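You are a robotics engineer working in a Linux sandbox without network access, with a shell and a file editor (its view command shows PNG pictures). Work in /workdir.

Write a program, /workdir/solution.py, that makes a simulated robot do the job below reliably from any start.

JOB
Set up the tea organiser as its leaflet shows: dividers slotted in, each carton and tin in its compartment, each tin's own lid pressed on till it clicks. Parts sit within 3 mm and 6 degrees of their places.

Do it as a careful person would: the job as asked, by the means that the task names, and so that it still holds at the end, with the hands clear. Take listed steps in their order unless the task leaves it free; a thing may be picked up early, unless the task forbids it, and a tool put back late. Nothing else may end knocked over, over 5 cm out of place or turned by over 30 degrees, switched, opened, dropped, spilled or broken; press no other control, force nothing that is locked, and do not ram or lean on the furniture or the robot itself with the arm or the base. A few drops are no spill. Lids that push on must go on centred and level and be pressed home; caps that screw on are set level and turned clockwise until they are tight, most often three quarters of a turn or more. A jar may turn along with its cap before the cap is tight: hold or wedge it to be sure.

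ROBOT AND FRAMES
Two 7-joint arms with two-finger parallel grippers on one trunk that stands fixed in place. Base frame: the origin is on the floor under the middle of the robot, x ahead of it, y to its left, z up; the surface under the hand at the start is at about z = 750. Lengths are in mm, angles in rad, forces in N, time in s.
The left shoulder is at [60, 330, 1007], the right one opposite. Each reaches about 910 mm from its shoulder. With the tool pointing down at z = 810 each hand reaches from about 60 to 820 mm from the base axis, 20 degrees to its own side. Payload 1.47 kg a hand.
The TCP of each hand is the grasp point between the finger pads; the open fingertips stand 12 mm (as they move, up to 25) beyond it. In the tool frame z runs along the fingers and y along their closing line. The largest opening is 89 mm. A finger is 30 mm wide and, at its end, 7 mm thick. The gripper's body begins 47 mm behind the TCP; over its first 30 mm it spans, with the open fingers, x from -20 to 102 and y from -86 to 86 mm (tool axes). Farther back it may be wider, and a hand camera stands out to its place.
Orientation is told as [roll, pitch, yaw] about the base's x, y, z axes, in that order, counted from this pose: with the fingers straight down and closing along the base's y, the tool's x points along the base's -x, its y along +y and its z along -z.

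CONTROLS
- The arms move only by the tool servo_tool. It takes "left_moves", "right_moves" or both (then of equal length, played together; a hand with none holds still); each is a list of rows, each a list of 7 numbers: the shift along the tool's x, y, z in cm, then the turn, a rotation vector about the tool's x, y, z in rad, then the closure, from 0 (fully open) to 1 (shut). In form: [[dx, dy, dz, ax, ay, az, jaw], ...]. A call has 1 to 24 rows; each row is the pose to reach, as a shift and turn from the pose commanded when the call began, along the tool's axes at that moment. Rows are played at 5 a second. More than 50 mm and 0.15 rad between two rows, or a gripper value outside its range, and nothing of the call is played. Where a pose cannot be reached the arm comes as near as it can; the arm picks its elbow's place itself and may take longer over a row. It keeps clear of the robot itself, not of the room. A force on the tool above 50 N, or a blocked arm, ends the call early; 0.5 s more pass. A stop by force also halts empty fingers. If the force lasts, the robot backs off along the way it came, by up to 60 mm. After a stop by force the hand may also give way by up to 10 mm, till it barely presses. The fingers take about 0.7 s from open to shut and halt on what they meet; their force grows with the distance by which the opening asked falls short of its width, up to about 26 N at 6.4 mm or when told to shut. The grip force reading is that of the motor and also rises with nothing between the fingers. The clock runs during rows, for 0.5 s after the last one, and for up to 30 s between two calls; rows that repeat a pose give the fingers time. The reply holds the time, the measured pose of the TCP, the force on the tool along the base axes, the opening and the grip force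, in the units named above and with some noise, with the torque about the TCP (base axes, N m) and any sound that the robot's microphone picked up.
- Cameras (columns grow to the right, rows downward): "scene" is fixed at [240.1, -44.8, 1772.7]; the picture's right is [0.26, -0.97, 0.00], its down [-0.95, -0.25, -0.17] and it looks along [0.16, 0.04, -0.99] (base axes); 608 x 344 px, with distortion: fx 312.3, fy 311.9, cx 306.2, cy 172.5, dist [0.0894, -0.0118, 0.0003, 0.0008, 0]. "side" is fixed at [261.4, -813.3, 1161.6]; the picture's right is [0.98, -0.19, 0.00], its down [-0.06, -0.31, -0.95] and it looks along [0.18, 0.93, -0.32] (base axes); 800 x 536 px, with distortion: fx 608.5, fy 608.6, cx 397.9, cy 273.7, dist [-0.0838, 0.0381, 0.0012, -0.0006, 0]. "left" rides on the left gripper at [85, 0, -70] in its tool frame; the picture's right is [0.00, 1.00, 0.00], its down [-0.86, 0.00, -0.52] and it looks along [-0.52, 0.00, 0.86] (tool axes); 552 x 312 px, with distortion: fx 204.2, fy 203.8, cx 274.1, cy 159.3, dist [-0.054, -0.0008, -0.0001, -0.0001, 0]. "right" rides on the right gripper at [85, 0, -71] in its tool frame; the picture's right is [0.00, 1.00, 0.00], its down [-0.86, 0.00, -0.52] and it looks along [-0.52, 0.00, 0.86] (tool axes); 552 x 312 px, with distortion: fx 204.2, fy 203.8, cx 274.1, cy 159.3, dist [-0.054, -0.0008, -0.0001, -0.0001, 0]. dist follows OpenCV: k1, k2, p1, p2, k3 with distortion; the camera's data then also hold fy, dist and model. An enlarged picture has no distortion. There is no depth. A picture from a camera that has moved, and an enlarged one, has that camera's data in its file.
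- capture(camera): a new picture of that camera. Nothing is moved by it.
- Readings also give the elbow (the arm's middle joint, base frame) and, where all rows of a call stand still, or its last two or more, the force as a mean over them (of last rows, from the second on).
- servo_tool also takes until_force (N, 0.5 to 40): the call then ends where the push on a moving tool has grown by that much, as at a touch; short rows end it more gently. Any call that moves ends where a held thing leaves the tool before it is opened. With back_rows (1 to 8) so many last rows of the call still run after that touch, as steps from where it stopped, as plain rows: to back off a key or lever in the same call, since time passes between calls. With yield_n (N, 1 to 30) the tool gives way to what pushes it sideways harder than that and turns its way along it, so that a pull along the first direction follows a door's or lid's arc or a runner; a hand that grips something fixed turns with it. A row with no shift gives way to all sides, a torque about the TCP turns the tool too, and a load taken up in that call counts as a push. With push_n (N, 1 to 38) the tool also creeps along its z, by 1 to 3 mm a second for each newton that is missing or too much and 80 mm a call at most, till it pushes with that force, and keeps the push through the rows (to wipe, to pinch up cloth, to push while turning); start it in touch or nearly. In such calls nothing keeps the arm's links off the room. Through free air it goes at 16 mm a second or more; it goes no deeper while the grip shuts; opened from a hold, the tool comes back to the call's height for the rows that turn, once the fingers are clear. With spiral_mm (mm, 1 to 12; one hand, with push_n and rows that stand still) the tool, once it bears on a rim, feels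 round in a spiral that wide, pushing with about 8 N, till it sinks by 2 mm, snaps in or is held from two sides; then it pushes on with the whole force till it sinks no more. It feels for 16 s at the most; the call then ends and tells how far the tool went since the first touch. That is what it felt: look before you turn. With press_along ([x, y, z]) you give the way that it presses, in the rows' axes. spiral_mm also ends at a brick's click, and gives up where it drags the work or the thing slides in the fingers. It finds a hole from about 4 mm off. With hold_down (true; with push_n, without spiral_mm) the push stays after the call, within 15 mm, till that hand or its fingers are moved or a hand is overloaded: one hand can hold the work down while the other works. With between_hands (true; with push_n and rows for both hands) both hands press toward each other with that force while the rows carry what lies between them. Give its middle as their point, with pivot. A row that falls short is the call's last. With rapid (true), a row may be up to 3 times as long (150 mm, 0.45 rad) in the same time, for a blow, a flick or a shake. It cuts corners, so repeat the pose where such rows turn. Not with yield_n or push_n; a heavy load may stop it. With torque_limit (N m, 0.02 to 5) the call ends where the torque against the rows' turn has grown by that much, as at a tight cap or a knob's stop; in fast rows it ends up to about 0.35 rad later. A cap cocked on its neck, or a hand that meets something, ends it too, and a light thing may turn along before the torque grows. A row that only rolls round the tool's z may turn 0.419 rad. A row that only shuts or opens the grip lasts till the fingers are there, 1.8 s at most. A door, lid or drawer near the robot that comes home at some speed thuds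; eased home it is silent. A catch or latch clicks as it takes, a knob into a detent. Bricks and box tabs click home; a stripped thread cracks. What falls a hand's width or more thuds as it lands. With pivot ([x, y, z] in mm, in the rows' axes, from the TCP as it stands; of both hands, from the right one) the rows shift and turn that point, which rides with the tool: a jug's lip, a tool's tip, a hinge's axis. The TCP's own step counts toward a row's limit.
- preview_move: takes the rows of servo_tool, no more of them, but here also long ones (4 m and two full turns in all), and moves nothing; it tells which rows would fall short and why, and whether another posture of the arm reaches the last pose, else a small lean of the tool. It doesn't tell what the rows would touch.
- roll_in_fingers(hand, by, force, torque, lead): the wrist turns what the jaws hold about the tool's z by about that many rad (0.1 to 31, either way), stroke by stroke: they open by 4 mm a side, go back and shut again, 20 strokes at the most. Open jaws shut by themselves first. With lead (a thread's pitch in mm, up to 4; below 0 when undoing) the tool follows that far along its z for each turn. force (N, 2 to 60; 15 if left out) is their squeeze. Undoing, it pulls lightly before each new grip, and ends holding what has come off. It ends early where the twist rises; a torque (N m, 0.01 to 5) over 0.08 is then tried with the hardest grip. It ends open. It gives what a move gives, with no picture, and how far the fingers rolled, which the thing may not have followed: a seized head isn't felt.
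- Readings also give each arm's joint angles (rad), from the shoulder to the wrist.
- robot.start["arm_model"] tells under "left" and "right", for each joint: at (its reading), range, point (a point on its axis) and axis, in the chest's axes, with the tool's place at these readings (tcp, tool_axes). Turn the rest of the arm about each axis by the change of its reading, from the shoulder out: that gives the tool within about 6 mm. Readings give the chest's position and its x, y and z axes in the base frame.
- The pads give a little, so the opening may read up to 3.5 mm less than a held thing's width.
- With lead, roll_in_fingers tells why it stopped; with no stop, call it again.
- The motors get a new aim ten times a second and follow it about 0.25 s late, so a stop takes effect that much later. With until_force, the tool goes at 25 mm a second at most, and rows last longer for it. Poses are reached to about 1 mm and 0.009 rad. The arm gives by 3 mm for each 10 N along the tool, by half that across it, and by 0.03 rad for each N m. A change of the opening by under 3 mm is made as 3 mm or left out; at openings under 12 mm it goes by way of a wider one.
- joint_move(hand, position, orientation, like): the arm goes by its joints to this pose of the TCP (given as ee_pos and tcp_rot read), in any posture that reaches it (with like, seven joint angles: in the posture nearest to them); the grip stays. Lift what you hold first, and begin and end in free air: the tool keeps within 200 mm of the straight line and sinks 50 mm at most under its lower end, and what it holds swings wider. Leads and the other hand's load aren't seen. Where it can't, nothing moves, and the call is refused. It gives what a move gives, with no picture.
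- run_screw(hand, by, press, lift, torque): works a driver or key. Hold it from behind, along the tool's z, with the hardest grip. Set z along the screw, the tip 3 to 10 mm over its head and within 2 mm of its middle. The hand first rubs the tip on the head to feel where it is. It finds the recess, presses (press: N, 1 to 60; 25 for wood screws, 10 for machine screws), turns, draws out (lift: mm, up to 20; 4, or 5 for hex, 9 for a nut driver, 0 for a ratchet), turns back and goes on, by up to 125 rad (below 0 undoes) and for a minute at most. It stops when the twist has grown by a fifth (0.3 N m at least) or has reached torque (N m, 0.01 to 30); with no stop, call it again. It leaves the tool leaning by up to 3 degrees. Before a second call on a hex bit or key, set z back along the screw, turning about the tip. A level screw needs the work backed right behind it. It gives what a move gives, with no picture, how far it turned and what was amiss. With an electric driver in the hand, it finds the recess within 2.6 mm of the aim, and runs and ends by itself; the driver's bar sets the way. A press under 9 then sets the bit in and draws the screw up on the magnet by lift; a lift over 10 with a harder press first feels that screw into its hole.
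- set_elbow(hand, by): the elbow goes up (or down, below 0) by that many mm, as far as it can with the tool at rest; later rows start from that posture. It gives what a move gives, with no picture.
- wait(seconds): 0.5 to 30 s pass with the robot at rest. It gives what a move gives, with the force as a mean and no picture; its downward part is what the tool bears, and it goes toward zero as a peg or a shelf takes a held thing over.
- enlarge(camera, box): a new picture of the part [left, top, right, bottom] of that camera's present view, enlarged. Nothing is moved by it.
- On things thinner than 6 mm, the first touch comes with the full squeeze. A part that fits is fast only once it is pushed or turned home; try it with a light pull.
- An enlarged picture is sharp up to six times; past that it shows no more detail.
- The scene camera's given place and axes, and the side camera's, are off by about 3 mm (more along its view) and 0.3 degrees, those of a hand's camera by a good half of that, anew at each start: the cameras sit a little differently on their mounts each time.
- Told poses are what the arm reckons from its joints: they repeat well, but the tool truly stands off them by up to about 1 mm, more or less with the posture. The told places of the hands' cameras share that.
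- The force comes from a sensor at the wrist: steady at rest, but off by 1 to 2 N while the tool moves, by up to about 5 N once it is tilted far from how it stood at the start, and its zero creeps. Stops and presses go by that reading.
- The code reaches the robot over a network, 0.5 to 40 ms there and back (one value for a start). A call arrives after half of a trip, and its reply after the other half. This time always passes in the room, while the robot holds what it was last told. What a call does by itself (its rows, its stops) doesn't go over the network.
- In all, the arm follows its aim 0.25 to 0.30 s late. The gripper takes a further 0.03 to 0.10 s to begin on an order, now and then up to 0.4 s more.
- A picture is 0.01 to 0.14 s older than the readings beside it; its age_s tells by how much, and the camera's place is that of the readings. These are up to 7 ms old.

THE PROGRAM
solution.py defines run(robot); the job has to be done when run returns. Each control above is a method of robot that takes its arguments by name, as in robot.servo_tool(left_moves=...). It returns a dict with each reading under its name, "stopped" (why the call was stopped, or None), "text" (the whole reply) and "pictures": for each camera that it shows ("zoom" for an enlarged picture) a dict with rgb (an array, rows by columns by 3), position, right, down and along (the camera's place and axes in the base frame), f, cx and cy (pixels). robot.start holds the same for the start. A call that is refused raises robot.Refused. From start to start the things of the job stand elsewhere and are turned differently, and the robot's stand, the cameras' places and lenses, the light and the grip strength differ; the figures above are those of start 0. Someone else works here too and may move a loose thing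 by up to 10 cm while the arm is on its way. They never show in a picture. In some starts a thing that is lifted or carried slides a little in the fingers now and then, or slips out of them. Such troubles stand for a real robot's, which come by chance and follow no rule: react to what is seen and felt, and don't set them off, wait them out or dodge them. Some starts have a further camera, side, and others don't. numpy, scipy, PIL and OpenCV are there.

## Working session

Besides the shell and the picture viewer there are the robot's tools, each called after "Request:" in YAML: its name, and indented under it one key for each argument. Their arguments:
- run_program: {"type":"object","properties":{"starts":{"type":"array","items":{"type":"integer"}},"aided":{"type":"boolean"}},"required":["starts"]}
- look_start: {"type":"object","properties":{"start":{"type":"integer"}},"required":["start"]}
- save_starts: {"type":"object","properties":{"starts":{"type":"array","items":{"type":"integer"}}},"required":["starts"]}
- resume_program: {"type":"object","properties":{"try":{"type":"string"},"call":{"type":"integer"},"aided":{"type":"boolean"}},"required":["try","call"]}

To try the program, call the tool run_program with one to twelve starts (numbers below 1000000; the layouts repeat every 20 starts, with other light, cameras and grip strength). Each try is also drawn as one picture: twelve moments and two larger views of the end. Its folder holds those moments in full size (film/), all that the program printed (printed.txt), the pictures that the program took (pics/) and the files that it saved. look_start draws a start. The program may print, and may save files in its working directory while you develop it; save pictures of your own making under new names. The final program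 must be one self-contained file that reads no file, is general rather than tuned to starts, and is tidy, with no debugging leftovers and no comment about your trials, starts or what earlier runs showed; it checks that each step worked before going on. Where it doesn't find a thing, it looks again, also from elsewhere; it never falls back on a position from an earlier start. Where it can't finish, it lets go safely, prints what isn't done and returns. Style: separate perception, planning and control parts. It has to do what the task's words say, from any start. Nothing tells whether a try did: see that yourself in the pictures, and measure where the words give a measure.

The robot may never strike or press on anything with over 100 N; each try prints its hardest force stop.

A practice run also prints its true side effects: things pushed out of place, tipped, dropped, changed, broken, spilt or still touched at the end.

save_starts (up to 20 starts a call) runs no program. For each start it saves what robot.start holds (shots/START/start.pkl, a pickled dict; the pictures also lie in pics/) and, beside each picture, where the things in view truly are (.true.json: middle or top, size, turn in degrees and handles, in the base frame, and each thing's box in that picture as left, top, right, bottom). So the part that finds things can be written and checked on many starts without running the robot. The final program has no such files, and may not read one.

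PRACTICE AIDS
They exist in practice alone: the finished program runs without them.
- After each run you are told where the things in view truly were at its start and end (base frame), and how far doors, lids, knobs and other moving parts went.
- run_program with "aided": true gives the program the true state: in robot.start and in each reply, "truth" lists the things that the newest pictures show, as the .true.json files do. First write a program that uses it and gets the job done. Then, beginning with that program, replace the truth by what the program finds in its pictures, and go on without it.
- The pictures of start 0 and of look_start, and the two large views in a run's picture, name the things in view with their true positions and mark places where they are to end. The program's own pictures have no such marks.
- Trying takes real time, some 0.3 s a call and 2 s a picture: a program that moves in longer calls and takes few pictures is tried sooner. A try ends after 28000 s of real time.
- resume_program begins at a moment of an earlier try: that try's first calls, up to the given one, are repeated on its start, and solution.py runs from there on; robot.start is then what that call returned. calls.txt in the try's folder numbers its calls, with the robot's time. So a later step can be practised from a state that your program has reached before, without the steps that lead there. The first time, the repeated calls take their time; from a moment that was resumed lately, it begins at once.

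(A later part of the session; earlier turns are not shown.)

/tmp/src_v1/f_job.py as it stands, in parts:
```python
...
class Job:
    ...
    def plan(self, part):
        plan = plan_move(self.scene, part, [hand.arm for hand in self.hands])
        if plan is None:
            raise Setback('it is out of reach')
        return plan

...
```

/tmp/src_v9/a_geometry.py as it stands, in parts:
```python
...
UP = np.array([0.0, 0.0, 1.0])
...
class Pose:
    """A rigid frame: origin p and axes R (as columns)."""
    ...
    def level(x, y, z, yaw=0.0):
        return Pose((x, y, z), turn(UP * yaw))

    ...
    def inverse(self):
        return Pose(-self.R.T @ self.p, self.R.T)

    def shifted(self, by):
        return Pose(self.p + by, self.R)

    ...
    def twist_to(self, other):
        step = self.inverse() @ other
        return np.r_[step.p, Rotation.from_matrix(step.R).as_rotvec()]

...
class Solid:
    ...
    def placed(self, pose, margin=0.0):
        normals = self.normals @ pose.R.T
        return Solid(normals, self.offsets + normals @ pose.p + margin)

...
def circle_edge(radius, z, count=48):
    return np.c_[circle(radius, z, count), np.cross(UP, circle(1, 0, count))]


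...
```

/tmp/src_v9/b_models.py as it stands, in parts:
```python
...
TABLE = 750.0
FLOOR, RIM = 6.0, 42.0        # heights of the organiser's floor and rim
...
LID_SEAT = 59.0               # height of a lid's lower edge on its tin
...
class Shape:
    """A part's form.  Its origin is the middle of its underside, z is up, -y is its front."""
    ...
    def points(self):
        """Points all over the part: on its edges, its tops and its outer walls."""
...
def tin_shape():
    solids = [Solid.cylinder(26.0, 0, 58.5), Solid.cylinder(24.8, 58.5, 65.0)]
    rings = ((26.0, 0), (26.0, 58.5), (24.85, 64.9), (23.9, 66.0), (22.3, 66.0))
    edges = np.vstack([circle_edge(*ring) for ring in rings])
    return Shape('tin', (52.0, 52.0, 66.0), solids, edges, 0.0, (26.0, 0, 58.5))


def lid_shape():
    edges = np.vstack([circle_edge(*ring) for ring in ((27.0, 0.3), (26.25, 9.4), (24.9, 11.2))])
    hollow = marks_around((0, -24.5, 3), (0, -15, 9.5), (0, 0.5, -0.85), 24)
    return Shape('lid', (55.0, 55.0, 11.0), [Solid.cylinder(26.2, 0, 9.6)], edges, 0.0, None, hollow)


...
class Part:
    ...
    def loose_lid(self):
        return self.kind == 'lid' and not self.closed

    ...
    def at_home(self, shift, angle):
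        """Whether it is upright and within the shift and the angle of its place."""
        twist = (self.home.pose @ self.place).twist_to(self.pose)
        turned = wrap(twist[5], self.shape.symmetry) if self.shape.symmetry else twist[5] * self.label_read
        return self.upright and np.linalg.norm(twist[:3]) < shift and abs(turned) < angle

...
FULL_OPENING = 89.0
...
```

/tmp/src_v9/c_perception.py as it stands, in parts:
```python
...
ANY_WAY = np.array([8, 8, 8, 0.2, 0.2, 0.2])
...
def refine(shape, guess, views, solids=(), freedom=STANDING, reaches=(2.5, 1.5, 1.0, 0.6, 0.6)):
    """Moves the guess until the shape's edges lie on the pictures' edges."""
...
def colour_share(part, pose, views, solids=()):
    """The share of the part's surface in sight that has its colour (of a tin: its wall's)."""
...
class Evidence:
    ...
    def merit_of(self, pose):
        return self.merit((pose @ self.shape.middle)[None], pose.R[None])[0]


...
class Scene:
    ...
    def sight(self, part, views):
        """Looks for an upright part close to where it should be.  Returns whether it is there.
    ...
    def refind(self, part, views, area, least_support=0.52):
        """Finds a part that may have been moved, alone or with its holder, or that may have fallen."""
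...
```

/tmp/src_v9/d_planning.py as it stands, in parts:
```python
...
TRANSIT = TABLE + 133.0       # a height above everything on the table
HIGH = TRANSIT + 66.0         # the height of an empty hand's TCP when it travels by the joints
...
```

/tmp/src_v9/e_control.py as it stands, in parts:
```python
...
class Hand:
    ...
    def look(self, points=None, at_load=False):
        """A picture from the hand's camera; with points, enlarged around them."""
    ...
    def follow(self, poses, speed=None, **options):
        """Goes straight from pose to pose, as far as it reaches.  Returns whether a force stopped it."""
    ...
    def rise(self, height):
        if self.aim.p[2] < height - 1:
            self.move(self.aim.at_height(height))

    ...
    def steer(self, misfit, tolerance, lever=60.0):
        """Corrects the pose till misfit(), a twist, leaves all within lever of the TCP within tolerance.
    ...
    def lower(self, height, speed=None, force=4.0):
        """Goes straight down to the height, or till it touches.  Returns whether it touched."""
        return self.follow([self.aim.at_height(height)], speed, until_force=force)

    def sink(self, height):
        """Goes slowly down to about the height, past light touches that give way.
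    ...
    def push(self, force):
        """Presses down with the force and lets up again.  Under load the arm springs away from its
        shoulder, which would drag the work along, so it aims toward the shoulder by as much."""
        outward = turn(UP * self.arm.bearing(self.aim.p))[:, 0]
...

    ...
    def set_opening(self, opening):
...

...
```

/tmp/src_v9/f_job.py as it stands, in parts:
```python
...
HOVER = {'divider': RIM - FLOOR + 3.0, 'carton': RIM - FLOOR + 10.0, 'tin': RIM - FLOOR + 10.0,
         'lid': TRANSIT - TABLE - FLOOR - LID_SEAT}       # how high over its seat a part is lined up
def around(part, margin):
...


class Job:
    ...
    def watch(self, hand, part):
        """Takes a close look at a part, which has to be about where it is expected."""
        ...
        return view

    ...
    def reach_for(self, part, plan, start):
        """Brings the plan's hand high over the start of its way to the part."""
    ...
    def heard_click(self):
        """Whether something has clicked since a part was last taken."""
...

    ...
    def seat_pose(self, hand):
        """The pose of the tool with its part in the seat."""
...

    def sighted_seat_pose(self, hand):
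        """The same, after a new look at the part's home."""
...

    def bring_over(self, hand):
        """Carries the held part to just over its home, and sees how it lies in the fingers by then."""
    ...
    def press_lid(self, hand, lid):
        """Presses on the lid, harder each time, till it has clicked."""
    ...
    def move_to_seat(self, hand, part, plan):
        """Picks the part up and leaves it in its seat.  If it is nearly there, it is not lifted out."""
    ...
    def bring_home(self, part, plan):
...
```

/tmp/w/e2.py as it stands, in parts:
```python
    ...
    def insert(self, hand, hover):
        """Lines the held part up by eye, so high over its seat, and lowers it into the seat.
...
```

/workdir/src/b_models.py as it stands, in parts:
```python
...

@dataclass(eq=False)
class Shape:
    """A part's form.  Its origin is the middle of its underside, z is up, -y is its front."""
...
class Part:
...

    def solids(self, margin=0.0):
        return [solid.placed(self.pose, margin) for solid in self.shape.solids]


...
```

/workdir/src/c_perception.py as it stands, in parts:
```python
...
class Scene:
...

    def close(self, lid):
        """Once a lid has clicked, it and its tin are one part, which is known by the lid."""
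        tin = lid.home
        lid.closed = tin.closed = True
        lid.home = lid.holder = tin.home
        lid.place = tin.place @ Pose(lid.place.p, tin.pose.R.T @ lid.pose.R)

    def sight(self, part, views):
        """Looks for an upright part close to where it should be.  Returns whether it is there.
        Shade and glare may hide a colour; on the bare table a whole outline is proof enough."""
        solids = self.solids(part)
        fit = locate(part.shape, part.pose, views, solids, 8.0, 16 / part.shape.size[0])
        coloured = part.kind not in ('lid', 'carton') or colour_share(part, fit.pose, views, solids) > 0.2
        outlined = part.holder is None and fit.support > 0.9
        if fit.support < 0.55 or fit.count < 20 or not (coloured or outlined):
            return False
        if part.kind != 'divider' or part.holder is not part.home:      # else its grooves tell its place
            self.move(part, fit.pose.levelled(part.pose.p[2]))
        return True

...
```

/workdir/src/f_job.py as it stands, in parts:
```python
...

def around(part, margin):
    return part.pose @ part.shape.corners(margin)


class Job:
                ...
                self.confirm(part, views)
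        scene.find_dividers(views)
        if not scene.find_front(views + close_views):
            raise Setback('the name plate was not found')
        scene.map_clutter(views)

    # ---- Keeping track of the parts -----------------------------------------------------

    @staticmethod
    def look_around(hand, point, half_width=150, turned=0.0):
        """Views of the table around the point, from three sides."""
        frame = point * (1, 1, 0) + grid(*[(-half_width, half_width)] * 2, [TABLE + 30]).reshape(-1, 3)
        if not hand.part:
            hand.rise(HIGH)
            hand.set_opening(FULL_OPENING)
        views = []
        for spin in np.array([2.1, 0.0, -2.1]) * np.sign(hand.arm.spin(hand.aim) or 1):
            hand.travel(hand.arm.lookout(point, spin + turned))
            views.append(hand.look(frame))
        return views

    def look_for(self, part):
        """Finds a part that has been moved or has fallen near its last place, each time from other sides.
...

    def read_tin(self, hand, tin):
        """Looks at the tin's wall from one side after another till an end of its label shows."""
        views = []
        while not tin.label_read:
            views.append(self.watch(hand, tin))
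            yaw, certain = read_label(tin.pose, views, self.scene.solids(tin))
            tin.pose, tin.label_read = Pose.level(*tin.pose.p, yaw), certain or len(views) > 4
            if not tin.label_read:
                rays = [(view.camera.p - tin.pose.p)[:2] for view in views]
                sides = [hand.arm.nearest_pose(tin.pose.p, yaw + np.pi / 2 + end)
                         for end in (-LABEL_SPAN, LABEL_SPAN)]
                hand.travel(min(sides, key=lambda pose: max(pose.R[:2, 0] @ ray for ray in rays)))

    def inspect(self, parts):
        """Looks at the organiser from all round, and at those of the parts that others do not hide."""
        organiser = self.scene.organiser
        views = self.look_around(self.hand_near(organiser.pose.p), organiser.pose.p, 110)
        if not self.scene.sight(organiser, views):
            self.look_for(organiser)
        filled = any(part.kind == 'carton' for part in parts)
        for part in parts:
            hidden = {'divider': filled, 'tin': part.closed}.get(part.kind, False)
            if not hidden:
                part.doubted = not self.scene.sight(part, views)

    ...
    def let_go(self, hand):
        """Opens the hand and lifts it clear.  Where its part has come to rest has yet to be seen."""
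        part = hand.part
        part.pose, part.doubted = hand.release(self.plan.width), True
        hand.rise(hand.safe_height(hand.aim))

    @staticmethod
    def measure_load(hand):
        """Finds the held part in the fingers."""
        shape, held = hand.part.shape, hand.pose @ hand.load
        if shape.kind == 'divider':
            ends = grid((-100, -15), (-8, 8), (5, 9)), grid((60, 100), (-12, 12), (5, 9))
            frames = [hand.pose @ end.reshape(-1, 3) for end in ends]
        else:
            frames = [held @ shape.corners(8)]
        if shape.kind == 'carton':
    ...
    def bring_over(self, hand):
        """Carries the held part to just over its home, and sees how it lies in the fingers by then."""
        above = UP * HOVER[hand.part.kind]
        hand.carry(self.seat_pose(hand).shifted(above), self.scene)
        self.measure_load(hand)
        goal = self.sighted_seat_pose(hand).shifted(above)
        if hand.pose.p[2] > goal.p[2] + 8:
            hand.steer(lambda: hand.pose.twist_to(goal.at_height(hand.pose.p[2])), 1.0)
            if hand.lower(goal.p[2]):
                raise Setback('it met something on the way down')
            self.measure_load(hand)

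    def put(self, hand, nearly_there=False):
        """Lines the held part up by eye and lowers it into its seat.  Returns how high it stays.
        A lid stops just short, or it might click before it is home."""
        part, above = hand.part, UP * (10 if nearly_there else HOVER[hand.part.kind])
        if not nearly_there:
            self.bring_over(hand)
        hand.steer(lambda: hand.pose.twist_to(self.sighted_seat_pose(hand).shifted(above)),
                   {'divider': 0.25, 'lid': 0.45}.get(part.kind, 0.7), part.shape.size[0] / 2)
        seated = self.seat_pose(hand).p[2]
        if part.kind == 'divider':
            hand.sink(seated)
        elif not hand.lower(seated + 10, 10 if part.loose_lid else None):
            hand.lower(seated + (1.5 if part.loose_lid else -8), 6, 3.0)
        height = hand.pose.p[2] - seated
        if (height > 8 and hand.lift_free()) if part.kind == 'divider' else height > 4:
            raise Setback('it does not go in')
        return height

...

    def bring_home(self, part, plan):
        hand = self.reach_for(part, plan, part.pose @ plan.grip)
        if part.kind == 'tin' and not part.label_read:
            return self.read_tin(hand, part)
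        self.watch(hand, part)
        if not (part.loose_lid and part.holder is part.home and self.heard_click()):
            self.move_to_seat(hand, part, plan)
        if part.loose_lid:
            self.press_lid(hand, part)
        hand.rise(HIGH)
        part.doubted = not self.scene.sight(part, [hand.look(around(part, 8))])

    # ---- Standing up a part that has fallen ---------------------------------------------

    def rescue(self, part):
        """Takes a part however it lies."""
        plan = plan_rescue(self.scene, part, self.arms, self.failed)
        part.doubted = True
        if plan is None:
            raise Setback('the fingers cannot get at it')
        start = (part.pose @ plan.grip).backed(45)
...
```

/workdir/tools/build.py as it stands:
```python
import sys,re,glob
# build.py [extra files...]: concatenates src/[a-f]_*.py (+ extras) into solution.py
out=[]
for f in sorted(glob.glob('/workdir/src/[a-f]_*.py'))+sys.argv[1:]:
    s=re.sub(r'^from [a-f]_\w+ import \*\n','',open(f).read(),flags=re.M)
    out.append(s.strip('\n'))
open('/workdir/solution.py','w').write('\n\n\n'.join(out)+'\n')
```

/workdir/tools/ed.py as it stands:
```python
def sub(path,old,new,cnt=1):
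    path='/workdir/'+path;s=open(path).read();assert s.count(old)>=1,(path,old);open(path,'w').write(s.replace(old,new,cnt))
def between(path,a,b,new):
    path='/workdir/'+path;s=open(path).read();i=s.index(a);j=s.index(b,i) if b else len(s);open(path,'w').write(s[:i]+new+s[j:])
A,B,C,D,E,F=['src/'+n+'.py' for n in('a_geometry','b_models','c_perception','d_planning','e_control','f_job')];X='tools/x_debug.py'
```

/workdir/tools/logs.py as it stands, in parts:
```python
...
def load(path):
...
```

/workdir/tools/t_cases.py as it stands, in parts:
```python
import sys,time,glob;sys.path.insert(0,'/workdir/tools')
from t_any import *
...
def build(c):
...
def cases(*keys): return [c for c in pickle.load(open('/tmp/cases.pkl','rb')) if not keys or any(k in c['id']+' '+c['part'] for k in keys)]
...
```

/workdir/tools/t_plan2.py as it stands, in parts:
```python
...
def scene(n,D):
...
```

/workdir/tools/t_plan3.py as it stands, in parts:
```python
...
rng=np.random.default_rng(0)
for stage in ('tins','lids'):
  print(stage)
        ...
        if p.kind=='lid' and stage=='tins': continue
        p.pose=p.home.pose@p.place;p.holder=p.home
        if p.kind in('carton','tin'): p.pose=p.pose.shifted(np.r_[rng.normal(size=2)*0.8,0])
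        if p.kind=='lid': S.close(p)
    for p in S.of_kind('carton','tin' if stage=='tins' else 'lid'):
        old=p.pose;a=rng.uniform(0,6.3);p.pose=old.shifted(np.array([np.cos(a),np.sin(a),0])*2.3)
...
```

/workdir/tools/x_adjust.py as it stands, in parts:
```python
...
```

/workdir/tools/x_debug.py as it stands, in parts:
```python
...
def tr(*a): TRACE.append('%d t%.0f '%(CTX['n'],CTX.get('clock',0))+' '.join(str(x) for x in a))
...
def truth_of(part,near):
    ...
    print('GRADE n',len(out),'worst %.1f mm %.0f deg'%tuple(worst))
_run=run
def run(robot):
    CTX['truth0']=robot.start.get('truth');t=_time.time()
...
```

```bash
cd /workdir && grep -n "loose_lid\|closed\|'tin'\|barrel" src/*.py
```

```text
src/b_models.py:25:    barrel: tuple = None      # radius, bottom and top of a round wall; what is above it is bare metal
src/b_models.py:35:        if self.barrel is None:
src/b_models.py:37:        radius, bottom, top = self.barrel
src/b_models.py:146:    return Shape('tin', (52.0, 52.0, 66.0), solids, edges, 0.0, (26.0, 0, 58.5))
src/b_models.py:166:    closed: bool = False      # of a tin and its lid: whether they have clicked together
src/b_models.py:174:    def loose_lid(self):
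src/b_models.py:175:        return self.kind == 'lid' and not self.closed
src/b_models.py:189:        if self.kind == 'tin' and self.closed:
src/b_models.py:191:        finished = self.label_read if self.kind == 'tin' else not self.loose_lid
src/c_perception.py:113:        return np.maximum(mask, self.mask('metal')) if part.kind == 'tin' else mask
src/c_perception.py:381:    if shape.kind == 'tin':
src/c_perception.py:401:    if part.kind == 'tin':
src/c_perception.py:484:            solids = scene.solids(part, *scene.of_kind('tin')) + [
src/c_perception.py:485:                tin.solids()[0] for tin in others if tin.kind == 'tin']
src/c_perception.py:486:        colours = [part.colour, 'metal'] if part.shape.barrel else [part.colour]
src/c_perception.py:494:        self.bare = points[:, 2] > (part.shape.barrel[2] if part.shape.barrel else np.inf)
src/c_perception.py:513:            if other.kind == 'tin':       # its mouth is bare
src/c_perception.py:613:        if shape.barrel:
src/c_perception.py:727:        lid.closed = tin.closed = True
src/c_perception.py:769:        if part.at_home(2.5 if part.kind == 'divider' or part.loose_lid else 7.0, 0.2):
src/d_planning.py:8:GRIP_DEPTH = {'divider': 18.0, 'carton': 24.0, 'tin': 16.5, 'lid': 8.6}
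src/d_planning.py:156:    turns = [0] if part.kind == 'tin' or part.closed else range(count)
src/f_job.py:7:HOVER = {'divider': RIM - FLOOR + 3.0, 'carton': RIM - FLOOR + 10.0, 'tin': RIM - FLOOR + 10.0,
src/f_job.py:121:        standing = scene.of_kind('stand', 'lid', 'tin', 'carton')
src/f_job.py:188:            hidden = {'divider': filled, 'tin': part.closed}.get(part.kind, False)
src/f_job.py:279:        elif not hand.lower(seated + 10, 10 if part.loose_lid else None):
src/f_job.py:280:            hand.lower(seated + (1.5 if part.loose_lid else -8), 6, 3.0)
src/f_job.py:324:            if not hand.holding or (part.loose_lid and not part.home.done):
src/f_job.py:334:        if part.kind == 'tin' and not part.label_read:
src/f_job.py:337:        if not (part.loose_lid and part.holder is part.home and self.heard_click()):
src/f_job.py:339:        if part.loose_lid:
src/f_job.py:430:            return part.doubted, part.loose_lid and part.holder is part.home
```

```bash
cd /workdir && cat > /tmp/e4.py <<'EOF'
import sys;sys.path.insert(0,'/workdir/tools')
from ed import *
sub(B,"# radius, bottom and top of a round wall; what is above it is bare metal","# radius, bottom and top of a tin's round wall")
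sub(B,'''@dataclass(eq=False)
class Part:''','''def closed_tin_shape():
    tin, lid, seat = tin_shape(), lid_shape(), Pose(UP * LID_SEAT)
    solids = [tin.solids[0], lid.solids[0].placed(seat)]
    edges = np.vstack([circle_edge(26.0, 0), lid.edges + np.r_[seat.p, 0, 0, 0]])
    return Shape('closed tin', (55.0, 55.0, 70.0), solids, edges, 0.0, tin.barrel)


@dataclass(eq=False)
class Part:''')
sub(B,"    closed: bool = False      # of a tin and its lid: whether they have clicked together\n","")
sub(B,'''    def loose_lid(self):
        return self.kind == 'lid' and not self.closed
''','''    def label_unknown(self):
        return self.shape.barrel is not None and not self.label_read
''')
between(B,"        if self.kind == 'tin' and self.closed:","    def solids(self, margin",'''        if self.kind == 'lid':
            return self.home.kind == 'closed tin'
        limits = (2.7, 0.09) if self.hemmed_in else (2.0, 0.07)
        return not (self.doubted or self.label_unknown) and self.holder is self.home and self.at_home(*limits)

''')
sub(C,"        colours = [part.colour, 'metal'] if part.shape.barrel else [part.colour]\n","        colours = [part.colour, 'metal'] if part.kind == 'tin' else [part.colour]\n")
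sub(C,"        self.bare = points[:, 2] > (part.shape.barrel[2] if part.shape.barrel else np.inf)\n","        self.bare = points[:, 2] > (LID_SEAT if part.kind == 'tin' else np.inf)\n")
sub(C,"""        if shape.barrel:
            return evidence.merit_of(twin)
""","""        if shape.kind == 'tin':
            return evidence.merit_of(twin)
        if shape.kind == 'closed tin':
            return refine(shape, twin, evidence.views, solids, ANY_WAY).support + 0.03 * twin.R[2, 2]
""")
between(C,"    def close(self, lid):","    def sight(self",'''    @staticmethod
    def close(lid):
        """Once a lid has clicked, it is but a piece of its tin."""
        lid.home.shape = closed_tin_shape()
        lid.pose, lid.holder, lid.doubted = None, None, False

''')
sub(C,"part.kind not in ('lid', 'carton') or colour_share(part, fit.pose, views, solids) > 0.2","part.kind not in ('lid', 'carton') or colour_share(part, fit.pose, views, solids) > 0.2")
sub(C,"2.5 if part.kind == 'divider' or part.loose_lid else 7.0","2.5 if part.kind in ('divider', 'lid') else 7.0")
sub(D,"'tin': 16.5, 'lid': 8.6}","'tin': 16.5, 'closed tin': 16.5, 'lid': 8.6}")
sub(D,"[0] if part.kind == 'tin' or part.closed else","[0] if part.label_read else")
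between(F,"HOVER = {","\n\n\ndef around","""HOVER = {'divider': RIM - FLOOR + 3.0, 'lid': TRANSIT - TABLE - FLOOR - LID_SEAT}


def hover(part):
    \"\"\"How high over its seat a part is lined up.\"\"\"
    return UP * HOVER.get(part.kind, RIM - FLOOR + 10.0)""")
sub(F,"        above = UP * HOVER[hand.part.kind]\n","        above = hover(hand.part)\n")
sub(F,"""        filled = any(part.kind == 'carton' for part in parts)
        for part in parts:
            hidden = {'divider': filled, 'tin': part.closed}.get(part.kind, False)
            if not hidden:
                part.doubted""","""        filled = any(part.kind == 'carton' for part in parts)
        for part in parts:
            if part.pose and not (part.kind == 'divider' and filled):
                part.doubted""")
between(F,"        part, above = hand.part, UP * (10 if","        height = hand.pose.p[2] - seated",'''        part = hand.part
        if nearly_there:
            hand.steer(lambda: hand.pose.twist_to(self.seat_pose(hand).shifted(10 * UP)), 0.5, 26.0)
        else:
            self.bring_over(hand)
            hand.steer(lambda: hand.pose.twist_to(self.sighted_seat_pose(hand).shifted(hover(part))),
                       {'divider': 0.25, 'lid': 0.45}.get(part.kind, 0.7), part.shape.size[0] / 2)
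        seated = self.seat_pose(hand).p[2]
        if part.kind == 'divider':
            hand.sink(seated)
        elif not hand.lower(seated + 10, 10 if part.kind == 'lid' else None):
            hand.lower(seated + (1.5 if part.kind == 'lid' else -8), 6, 3.0)
''')
sub(F,"(part.loose_lid and not part.home.done)","(part.kind == 'lid' and not part.home.done)")
between(F,"    def bring_home(self, part, plan):","    # ---- Standing up",'''    def bring_home(self, part, plan):
        hand = self.reach_for(part, plan, part.pose @ plan.grip)
        if part.label_unknown:
            return self.read_tin(hand, part)
        if part.holder is self.scene.organiser:
            self.check(hand, part)
        else:
            self.watch(hand, part)
        if part.done or part.doubted:
            return
        if not (part.kind == 'lid' and part.holder is part.home and self.heard_click()):
            self.move_to_seat(hand, part, plan)
        if part.kind == 'lid':
            self.press_lid(hand, part)
        hand.rise(HIGH)
        self.check(hand, part if part.pose else part.home)

''')
sub(F,'''    def read_tin(self, hand, tin):''','''    def check(self, hand, part):
        """Sees how a part sits in the organiser.  With both seen from one spot, the arm's error drops out."""
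        organiser = self.scene.organiser
        self.scene.sight(organiser, [hand.look(around(organiser, 5))])
        part.doubted = not self.scene.sight(part, [hand.look(around(part, 8))])

    def read_tin(self, hand, tin):''')
sub(F,"part.loose_lid and part.holder is part.home\n","part.kind == 'lid' and part.holder is part.home\n")
EOF
python3 /tmp/e4.py; grep -n "loose_lid\|\.closed" src/*.py tools/x_*.py tools/t_*.py; sed -i "s/S.of_kind('carton','tin' if stage=='tins' else 'lid')/S.of_kind('carton','tin','closed tin')/; s/for stage in ('tins','lids')/for stage in ('lids',)/; s/p.pose=p.home.pose@p.place;p.holder=p.home/p.pose=p.home.pose@p.place;p.holder=p.home;p.label_read=p.kind=='tin'/" tools/t_plan3.py; python3 tools/t_plan3.py
```

```text
tools/x_adjust.py:14:    if lid.closed: hand.push(8);hand.follow([hand.aim.shifted(np.array([0,0,-2.]))]);hand.follow([hand.aim.shifted(np.array([3.5,0,0]))],5)
lids
0 sweet NONE | sugar L4.3/2.6 d0 | stirr R15.0/15.0 d0 | green R1.0/1.5(0.22) d0 | red t L1.1/2.7 d0 | blue  R4.6/2.3 d0
2 sweet NONE | sugar L0.6/2.7 d0 | stirr L15.0/15.0 d0 | green L2.3/0.9(0.22) d0 | red t L4.4/2.5 d0 | blue  R3.5/2.1 d0
4 sweet NONE | sugar L3.8/2.0 d0 | stirr R15.0/15.0 d0 | green L0.7/1.1(0.32) d0 | red t L0.6/3.0 d0 | blue  R0.2/2.1(0.12) d0
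6 sweet NONE | sugar L3.3/0.8 d0 | stirr R15.0/15.0 d0 | green R0.8/1.0(0.12) d0 | red t L2.4/2.8 d0 | blue  R0.5/0.7 d0
8 sweet NONE | sugar L4.4/2.1 d0 | stirr L15.0/15.0 d0 | green L1.5/0.8 d0 | red t L0.9/3.3 d0 | blue  R3.0/2.9 d0
10 sweet NONE | sugar L0.7/3.3 d0 | stirr L15.0/15.0 d0 | green L1.7/1.1(0.22) d0 | red t L1.6/1.8 d0 | blue  R1.5/1.7 d0
12 sweet NONE | sugar R4.6/3.3 d0 | stirr R15.0/15.0 d0 | green R0.7/1.1 d0 | red t R5.2/2.5 d0 | blue  L4.8/3.9 d0
14 sweet NONE | sugar L3.1/2.2 d0 | stirr L15.0/15.0 d0 | green L0.3/0.2 d0 | red t L1.0/2.2(0.12) d0 | blue  R0.3/2.6(0.12) d0
16 sweet NONE | sugar NONE | stirr R15.0/15.0 d0 | green R0.7/1.2 d0 | red t L1.1/2.0(0.12) d0 | blue  R2.2/2.5 d0
18 sweet NONE | sugar L4.2/1.3 d0 | stirr R15.0/15.0 d0 | green R0.6/0.3(0.12) d0 | red t L2.2/3.4 d0 | blue  R0.9/1.7 d0
```

```bash
cd /workdir && sed -i 's/if lid.closed:/if lid.done:/' tools/x_adjust.py && cat > tools/x_adjust2.py <<'EOF'
# practice harness: drags each tin 3.5 mm off after its lid has clicked
_pl=Job.press_lid
def _p(s,hand,lid):
    _pl(s,hand,lid)
    a=CTX['n']*1.0
    if lid.done: hand.push(8);hand.follow([hand.aim.shifted(np.array([0,0,-2.]))]);hand.follow([hand.aim.shifted(4*np.array([np.cos(a),np.sin(a),0]))],5)
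Job.press_lid=_p
EOF
python3 - <<'EOF'
import sys;sys.path.insert(0,'/workdir/tools')
from ed import *
sub(X,"_run=run\n","""_ck=Job.check
def ck(s,hand,part):
    _ck(s,hand,part);T=CTX.get('truth') or [];o=[t for t in T if t['name']=='tea organiser'];t=truth_of(part,part.pose.p)
    if o and t:
        O=Pose.level(*o[0]['centre'][:2],0,np.radians(o[0]['yaw'])).inverse();m=(s.scene.organiser.pose.inverse()@part.pose).p[:2]
        pl=(s.scene.organiser.pose.inverse()@part.home.pose@part.place).p[:2]
        tr('CHECK',part.name,part.kind,'seen',(m-pl).round(1),'true',((O@t['centre'])[:2]-pl).round(1),'doubt',part.doubted)
Job.check=ck
_run=run
""")
EOF
python3 tools/build.py tools/x_debug.py tools/x_adjust2.py
```

```text
(no output)
```

Request:
run_program:
  starts: [58,61,62]
  aided: true

```text
start 58: the program ran to its end; ended at 771 s after 506 calls; force stops 0; side effects: none; picture: runs/040_start58/film.png
truly, at the start (base frame, mm): tea organiser middle [482.0, -43.0, 771.0], turned -83.0 degrees; long divider middle [361.0, -24.0, 772.0], turned -89.0 degrees; short divider middle [291.0, -25.0, 772.0], turned -89.0 degrees; short divider middle [326.0, -25.0, 772.0], turned -89.0 degrees; red tea tin middle [308.0, -191.0, 783.0], turned 107.0 degrees; green tea tin middle [339.0, -272.0, 783.0], turned -8.0 degrees; blue tea tin middle [583.0, -225.0, 783.0], turned 35.0 degrees; sugar carton middle [451.0, 121.0, 794.0], turned -88.0 degrees; stirrer carton middle [555.0, 139.0, 806.0], turned -130.0 degrees; sweetener carton middle [313.0, 168.0, 784.0], turned 112.0 degrees; red tin lid middle [629.0, -137.0, 755.0], turned -107.0 degrees; green tin lid middle [462.0, -254.0, 755.0], turned -65.0 degrees; blue tin lid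 middle [623.0, -21.0, 755.0], turned -3.0 degrees; large paper cup middle [343.0, 290.0, 796.0], turned -43.0 degrees; medium paper cup middle [503.0, 265.0, 789.0], turned -70.0 degrees; medium paper cup middle [463.0, 360.0, 789.0], turned -43.0 degrees
truly, at the end (base frame, mm): tea organiser middle [482.0, -43.0, 771.0], turned -83.0 degrees; long divider middle [482.0, -43.0, 774.0], turned -83.0 degrees; short divider middle [487.0, -75.0, 774.0], turned -173.0 degrees; short divider middle [479.0, -10.0, 774.0], turned -173.0 degrees; red tea tin middle [442.0, 19.0, 789.0], turned -81.0 degrees; green tea tin middle [450.0, -48.0, 789.0], turned -84.0 degrees; blue tea tin middle [458.0, -111.0, 789.0], turned -81.0 degrees; sugar carton middle [507.0, 25.0, 800.0], turned -83.0 degrees; stirrer carton middle [515.0, -39.0, 812.0], turned -172.0 degrees; sweetener carton middle [523.0, -103.0, 790.0], turned 97.0 degrees; red tin lid middle [442.0, 19.0, 819.0], turned -101.0 degrees; green tin lid middle [450.0, -48.0, 819.0], turned -37.0 degrees; blue tin lid middle [458.0, -111.0, 819.0], turned -5.0 degrees; small paper cup middle [338.0, 410.0, 780.0], turned -43.0 degrees; large paper cup middle [343.0, 545.0, 783.0], turned 47.0 degrees; large paper cup middle [343.0, 290.0, 796.0], turned -43.0 degrees
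GRADE n 12 worst 1.5 mm 2 deg
172 t0 sweetener carton it is not where it was seen
212 t327 sugar carton it slipped out of the fingers
calls 505 setbacks 2 real 466

start 61: the program ran to its end; ended at 741 s after 479 calls; force stops 0; side effects: none; picture: runs/040_start61/film.png
truly, at the start (base frame, mm): tea organiser middle [541.0, -5.0, 771.0], turned -91.0 degrees; long divider middle [421.0, -1.0, 772.0], turned -95.0 degrees; short divider middle [351.0, 5.0, 772.0], turned -95.0 degrees; short divider middle [386.0, 2.0, 772.0], turned -95.0 degrees; red tea tin middle [464.0, -177.0, 783.0], turned -50.0 degrees; green tea tin middle [375.0, -176.0, 783.0], turned 131.0 degrees; blue tea tin middle [567.0, -198.0, 783.0], turned -113.0 degrees; sugar carton middle [521.0, 168.0, 794.0], turned 111.0 degrees; stirrer carton middle [714.0, 187.0, 806.0], turned 94.0 degrees; sweetener carton middle [427.0, 225.0, 784.0], turned -127.0 degrees; red tin lid middle [694.0, -50.0, 755.0], turned -104.0 degrees; green tin lid middle [666.0, -161.0, 755.0], turned -109.0 degrees; blue tin lid middle [685.0, 46.0, 755.0], turned -8.0 degrees; large paper cup middle [393.0, 340.0, 796.0], turned -43.0 degrees; medium paper cup middle [553.0, 315.0, 789.0], turned -70.0 degrees; medium paper cup middle [513.0, 410.0, 789.0], turned -43.0 degrees
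truly, at the end (base frame, mm): tea organiser middle [542.0, -5.0, 771.0], turned -91.0 degrees; long divider middle [542.0, -5.0, 774.0], turned -91.0 degrees; short divider middle [541.0, -37.0, 774.0], turned 179.0 degrees; short divider middle [543.0, 28.0, 774.0], turned 179.0 degrees; red tea tin middle [511.0, 61.0, 789.0], turned -91.0 degrees; green tea tin middle [509.0, -3.0, 789.0], turned -90.0 degrees; blue tea tin middle [509.0, -68.0, 789.0], turned -91.0 degrees; sugar carton middle [574.0, 59.0, 800.0], turned 90.0 degrees; stirrer carton middle [574.0, -5.0, 812.0], turned -1.0 degrees; sweetener carton middle [573.0, -71.0, 790.0], turned 179.0 degrees; red tin lid middle [511.0, 61.0, 819.0], turned -45.0 degrees; green tin lid middle [509.0, -3.0, 819.0], turned -87.0 degrees; blue tin lid middle [509.0, -68.0, 819.0], turned -25.0 degrees; small paper cup middle [388.0, 460.0, 780.0], turned -43.0 degrees; large paper cup middle [393.0, 340.0, 796.0], turned -43.0 degrees; large paper cup middle [393.0, 595.0, 783.0], turned 47.0 degrees
GRADE n 12 worst 1.7 mm 1 deg

calls 478 setbacks 0 real 449

start 62: the program ran to its end; ended at 762 s after 498 calls; force stops 0; side effects: none; picture: runs/040_start62/film.png
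truly, at the start (base frame, mm): tea organiser middle [526.0, 31.0, 771.0], turned -96.0 degrees; long divider middle [410.0, 5.0, 772.0], turned -92.0 degrees; short divider middle [340.0, 7.0, 772.0], turned -92.0 degrees; short divider middle [375.0, 6.0, 772.0], turned -92.0 degrees; red tea tin middle [480.0, -159.0, 783.0], turned 94.0 degrees; green tea tin middle [369.0, -147.0, 783.0], turned -56.0 degrees; blue tea tin middle [638.0, -185.0, 783.0], turned -25.0 degrees; sugar carton middle [702.0, 191.0, 794.0], turned -129.0 degrees; stirrer carton middle [622.0, 204.0, 806.0], turned 85.0 degrees; sweetener carton middle [390.0, 187.0, 784.0], turned 144.0 degrees; red tin lid middle [694.0, -41.0, 755.0], turned -60.0 degrees; green tin lid middle [410.0, -247.0, 755.0], turned -6.0 degrees; blue tin lid middle [679.0, 80.0, 755.0], turned -143.0 degrees; large paper cup middle [393.0, 340.0, 796.0], turned -43.0 degrees; medium paper cup middle [553.0, 315.0, 789.0], turned -70.0 degrees; divider stand middle [375.0, 6.0, 757.0], turned -92.0 degrees
truly, at the end (base frame, mm): tea organiser middle [528.0, 32.0, 771.0], turned -96.0 degrees; long divider middle [528.0, 32.0, 774.0], turned -96.0 degrees; short divider middle [525.0, 0.0, 774.0], turned -6.0 degrees; short divider middle [532.0, 64.0, 774.0], turned -6.0 degrees; red tea tin middle [504.0, 100.0, 789.0], turned -95.0 degrees; green tea tin middle [497.0, 36.0, 789.0], turned -96.0 degrees; blue tea tin middle [487.0, -28.0, 789.0], turned -95.0 degrees; sugar carton middle [568.0, 94.0, 800.0], turned 173.0 degrees; stirrer carton middle [561.0, 28.0, 812.0], turned 84.0 degrees; sweetener carton middle [553.0, -37.0, 790.0], turned 174.0 degrees; red tin lid middle [504.0, 100.0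, 819.0], turned -6.0 degrees; green tin lid middle [497.0, 36.0, 819.0], turned 19.0 degrees; blue tin lid middle [487.0, -28.0, 819.0], turned -157.0 degrees; small paper cup middle [388.0, 460.0, 780.0], turned -43.0 degrees; large paper cup middle [393.0, 340.0, 796.0], turned -43.0 degrees; large paper cup middle [393.0, 595.0, 783.0], turned 47.0 degrees
OFF blue tea tin [-1. -2.  0.] 1.0
OFF blue tin lid [-1. -2.  0.] 4.0227438020558185e-15
GRADE n 12 worst 2.3 mm 1 deg

calls 496 setbacks 0 real 454
```

```bash
cd /workdir && for r in 040_start58 040_start61 040_start62; do grep -E "CHECK|SETBACK|make_room" runs/$r/trace.txt | grep -v "divider" | sed -e 's/  */ /g; s/\[ /[/g; s/ t0 CHECK//; s/ doubt False//' | cut -c1-100; echo; done
```

```text
172 t0 watch left sweetener carton(314.3 168.7 750.0|21.2 t0.0) SETBACK it is not where it was seen
172 t0 move_to_seat left sweetener carton(314.3 168.7 750.0|21.2 t0.0) SETBACK it is not where it wa
172 t0 bring_home sweetener carton(314.3 168.7 750.0|21.2 t0.0) SETBACK it is not where it was seen
203 sweetener carton carton seen [0.2 0.5] true [0.5 0.8]
212 t327 bring_over left SETBACK it slipped out of the fingers
212 t327 put left SETBACK it slipped out of the fingers
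212 t327 move_to_seat left sugar cartonNone SETBACK it slipped out of the fingers
212 t327 bring_home sugar cartonNone SETBACK it slipped out of the fingers
241 sugar carton carton seen [1. 0.2] true [0.6 0.6]
262 stirrer carton carton seen [-0.2 0.5] true [0.1 0.7]
293 green tin tin seen [-0. 0.9] true [-0.9 0.4]
317 red tin tin seen [0.4 -0. ] true [0.6 0.1]
345 blue tin tin seen [0.8 0.3] true [0.6 0.3]
382 green tin closed tin seen [2.1 2.4] true [1.3 2.1]
385 green tin closed tin seen [1.3 2.6] true [1.3 2.1]
398 green tin closed tin seen [0.8 0.3] true [1.1 0.1]
430 red tin closed tin seen [0.5 -2.7] true [-0.8 -2.7]
434 red tin closed tin seen [0.1 -2.8] true [-0.8 -2.7]
446 red tin closed tin seen [-0.2 -0.2] true [-0.4 0.2]
481 blue tin closed tin seen [2.5 -4.7] true [2.1 -3.9]
484 blue tin closed tin seen [1.5 -4.1] true [2.1 -3.9]
497 blue tin closed tin seen [0.2 0.5] true [-0.4 0.4]

205 sweetener carton carton seen [0.5 0.8] true [0.4 0.6]
226 sugar carton carton seen [0.7 -0.2] true [0.4 -0.6]
247 stirrer carton carton seen [-0.8 0.3] true [-0.6 0.5]
281 green tin tin seen [-0.2 -0.1] true [-0.4 0.5]
303 red tin tin seen [-0.4 0.7] true [-0.4 0.4]
330 blue tin tin seen [-0.6 -0. ] true [-0.4 0.6]
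367 green tin closed tin seen [-1.4 -2.9] true [-1.4 -2.5]
370 green tin closed tin seen [-0.8 -2.7] true [-1.4 -2.5]
386 green tin closed tin seen [-1.1 0.1] true [-1.4 0.5]
415 red tin closed tin seen [-2.2 1. ] true [-1.5 1.3]
419 red tin closed tin seen [-1. 1.6] true [-1.5 1.3]
447 blue tin closed tin seen [-1.3 0.8] true [-1.4 0.6]
457 red tin closed tin seen [-1.2 1.6] true [-1.4 0.3]
470 red tin closed tin seen [-0.2 1. ] true [-0.4 0.4]

7 t0 SETBACK refused joint_move [340.0, -470.0, 1060.0] it found no way there; nothing moved
205 sweetener carton carton seen [0.1 0.3] true [1. -0.4]
225 sugar carton carton seen [-0.9 1. ] true [-0.8 0.8]
247 stirrer carton carton seen [-0.4 0.4] true [0.5 0.7]
282 green tin tin seen [0.1 1.5] true [0.3 1.4]
306 red tin tin seen [-0.7 0.6] true [-0. 0.5]
334 blue tin tin seen [-0.2 0.3] true [-0.2 -0.9]
375 green tin closed tin seen [2. 0.9] true [1.4 0.5]
379 green tin closed tin seen [2. 0.3] true [1.4 0.5]
393 green tin closed tin seen [0.2 0.6] true [-0.6 0.3]
424 red tin closed tin seen [-0. -2.2] true [0.2 -1.5]
428 red tin closed tin seen [-0.2 -2.1] true [0.2 -1.5]
441 red tin closed tin seen [-0.4 0.6] true [-0.1 1.5]
470 blue tin closed tin seen [2.3 2.5] true [2.6 1.4]
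474 blue tin closed tin seen [2.2 2.3] true [2.6 1.4]
488 blue tin closed tin seen [-1.5 -0.9] true [-1. -2.]
```

```bash
cd /workdir && python3 - <<'EOF'
import sys;sys.path.insert(0,'/workdir/tools')
from ed import *
sub(F,"        hand.rise(HIGH)\n        self.check(hand, part if","        hand.rise(HIGH)\n        hand.set_opening(FULL_OPENING)\n        self.check(hand, part if")
EOF
sed -n 1,60p tools/t_cases.py
```

```text
import sys,time,glob;sys.path.insert(0,'/workdir/tools')
from t_any import *
def truth_of(T,part,near):
    w=part.name.split();ts=[t for t in T or [] if (part.kind=='divider' and ' '.join(w[-2:]) in t['name']) or (part.kind!='divider' and w[0] in t['name'] and t['name'].endswith(w[-1]))]
    return min(ts,key=lambda t:np.linalg.norm(t['centre']-near)) if ts else None
def collect():
    out=[]
    for f in sorted(glob.glob('/workdir/runs/*/cases.pkl')):
        cs=pickle.load(open(f,'rb'))
        if not cs: continue
        L,_=pickle.load(open(f.replace('cases','log'),'rb'))
        for c in cs:
            if c['part'] in('organiser','stand') or not c['truth']: continue
            c['views']=[d for d in L if d['call'] in c['calls'] and d['tag'] in('look_around','overview')];c['id']=f.split('/')[-2]+':%d'%max(c['calls']);out.append(c)
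    pickle.dump(out,open('/tmp/cases.pkl','wb'));print(len(out))
def build(c):
    S=Scene();V=[]
    for p in S.parts: p.pose=c['poses'][p.name] and Pose(*c['poses'][p.name])
    by={p.name:p for p in S.parts}
    for p in S.parts: p.holder=by.get(c['holders'][p.name])
    S.table=Solid(*c['table']);S.clutter=c['clutter']
    for d in c['views']:
        v=View.__new__(View);v.__dict__.update(d);v._cache={};v.told=Pose(*d['told']);v.camera=Pose(*d['camera']);v.rgb=d['rgb'].astype(np.float32);v.blockers=[Solid(*b) for b in d['blockers']];V.append(v)
    return S,by[c['part']],V
def solve(c):
    S,p,V=build(c);t0=time.time()
    pose=search_any_way(p,V,c['area'],S,[p.pose,p.home.pose@p.place]);pose=pose and pose.pose
    m=(pose or p.pose)@p.shape.middle;t=truth_of(c['truth'],p,m)
    inside=t and ((np.array(t['centre'][:2])>c['area'][0]-15)&(np.array(t['centre'][:2])<c['area'][1]+15)).all()
    if pose is None: return pose,not inside,'%s %s NONE inside=%s'%(c['id'],p.name,inside)
    if t is None: return pose,False,'%s %s no truth, found %s'%(c['id'],p.name,m.round(0))
    e=m-t['centre'];tilt=np.degrees(np.arccos(np.clip(pose.R[2,2],-1,1)))
    return pose,np.linalg.norm(e)<2.5 and abs(tilt-t['tilt'])<4,'%s %s err %s tilt %.0f/%d top %.0f yaw %d %.0fs'%(c['id'],p.name,e.round(1),tilt,t['tilt'],np.degrees(np.arctan2(pose.R[1,2],pose.R[0,2])),t['yaw'],time.time()-t0)
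def cases(*keys): return [c for c in pickle.load(open('/tmp/cases.pkl','rb')) if not keys or any(k in c['id']+' '+c['part'] for k in keys)]
import c_perception as CP
LAST={}
_ei=CP.Evidence.__init__
def ei(s,*a): _ei(s,*a);LAST['e']=s;LAST['solids']=a[3].solids(a[0])
CP.Evidence.__init__=ei
def one(c):
    pose,ok,s=solve(c);e=LAST['e']
    if pose is None: return ok,s
    f=refine(e.shape,pose,e.views,LAST['solids'],ANY_WAY,(0.6,0.6));return ok,s+' SUP %.2f n %d MER %.2f nv %d'%(f.support,f.count,e.merit_of(pose),len(e.views))
if __name__=='__main__':
    if sys.argv[1:]==['collect']: collect();sys.exit()
    from multiprocessing import Pool
    allp='-a' in sys.argv;cs=cases(*[a for a in sys.argv[1:] if a!='-a']);R=Pool(2).map(one,cs,1)
    for ok,s in R:
        if allp or not ok: print('  ' if ok else 'XX',s)
    print(sum(ok for ok,_ in R),'of',len(R))
```

```bash
cd /workdir && cat > /tmp/t_closed.py <<'EOF'
import sys;sys.path.insert(0,'/workdir/tools')
from t_cases import *
for run in ('039_start58','039_start61'):
    cs=pickle.load(open(f'/workdir/runs/{run}/cases.pkl','rb'));L,_=pickle.load(open(f'/workdir/runs/{run}/log.pkl','rb'))
    for c in cs:
        if c['part']!='red lid' or len(c['calls'])>3: continue
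        c['views']=[d for d in L if d['call'] in c['calls'] and d['tag'] in('look_around','overview')]
        S,p,V=build(c);by={q.name:q for q in S.parts}
        S.close(by['green lid']);tin=by['red tin'];tin.pose=p.pose@Pose(-UP*59);tin.holder=None;S.close(p)
        ok=S.refind(tin,V,c['area']);T=c['truth']
        a,b=[truth_of(T,q,tin.pose.p) for q in (tin,p)]
        print(run,c['calls'][-1],ok,a and (tin.pose@(0,0,33)-a['centre']).round(1),b and (tin.pose@(0,0,63)-b['centre']).round(1),a and a['tilt'])
EOF
python3 /tmp/t_closed.py
```

```text
039_start58 451 True [ 0.2 -0.5  0. ] [ 0.2 -0.5  0. ] 0
039_start58 466 True [0.7 0.  0. ] [0.7 0.  0. ] 0
039_start58 496 True [0.8 0.1 1.2] [0.8 0.1 2.2] 180
039_start58 512 True [0.8 0.6 0.4] [0.4 0.4 0.4] 89
039_start58 530 True [ 2.5 -2.9  0.5] [-27.3  49.2   0.5] 89
039_start58 548 True [0.8 0.6 0.4] [0.5 0.4 0.4] 89
039_start58 566 True [0.8 0.8 0.5] [0.4 0.6 0.5] 89
039_start58 584 True [0.8 0.3 0.5] [0.4 0.1 0.5] 89
039_start58 602 True [0.5 0.2 0.4] [0.3 0.1 0.4] 89
039_start58 620 True [0.8 0.3 0.5] [ 0.2 -0.   0.5] 89
039_start58 638 True [ 2.3 -2.8  0.4] [-27.6  49.2   0.4] 89
039_start58 656 True [0.5 0.5 0.4] [0.  0.3 0.4] 89
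039_start58 674 True [0.7 0.2 0.5] [ 0.  -0.1  0.5] 89
039_start58 692 True [ 2.5 -2.9  0.4] [-27.3  49.2   0.4] 89
039_start61 436 True [-0.6 -0.3  0.4] [-0.8 -0.9  0.4] 89
039_start61 454 True [-0.5  0.2  0.4] [-0.7 -0.3  0.4] 89
039_start61 481 True [-0.2  0.7  0.4] [-0.5  0.7  0.4] 89
039_start61 499 True [-0.5  0.2  0.5] [-0.9  0.1  0.5] 89
039_start61 514 True [-1.1  0.4  0.5] [-0.8  0.4  0.5] 89
039_start61 527 True [-0.6  4.   0.4] [  3.5 -55.9   0.4] 89
039_start61 545 True [-0.1  0.1  0.4] [-0.7 -0.   0.4] 89
039_start61 577 True [-0.6  2.4  0.4] [-0.4  2.5  0.4] 89
039_start61 606 True [-0.5  0.2  0. ] [-0.5  0.2  0. ] 0
039_start61 624 True [-0.   1.2  0. ] [-0.   1.2  0. ] 0
039_start61 642 True [-0.3  0.3  0. ] [-0.3  0.3  0. ] 0
```

```bash
cd /workdir && python3 tools/build.py tools/x_debug.py && rm -rf /tmp/src_v10 && cp -r src /tmp/src_v10
```

```text
(no output)
```

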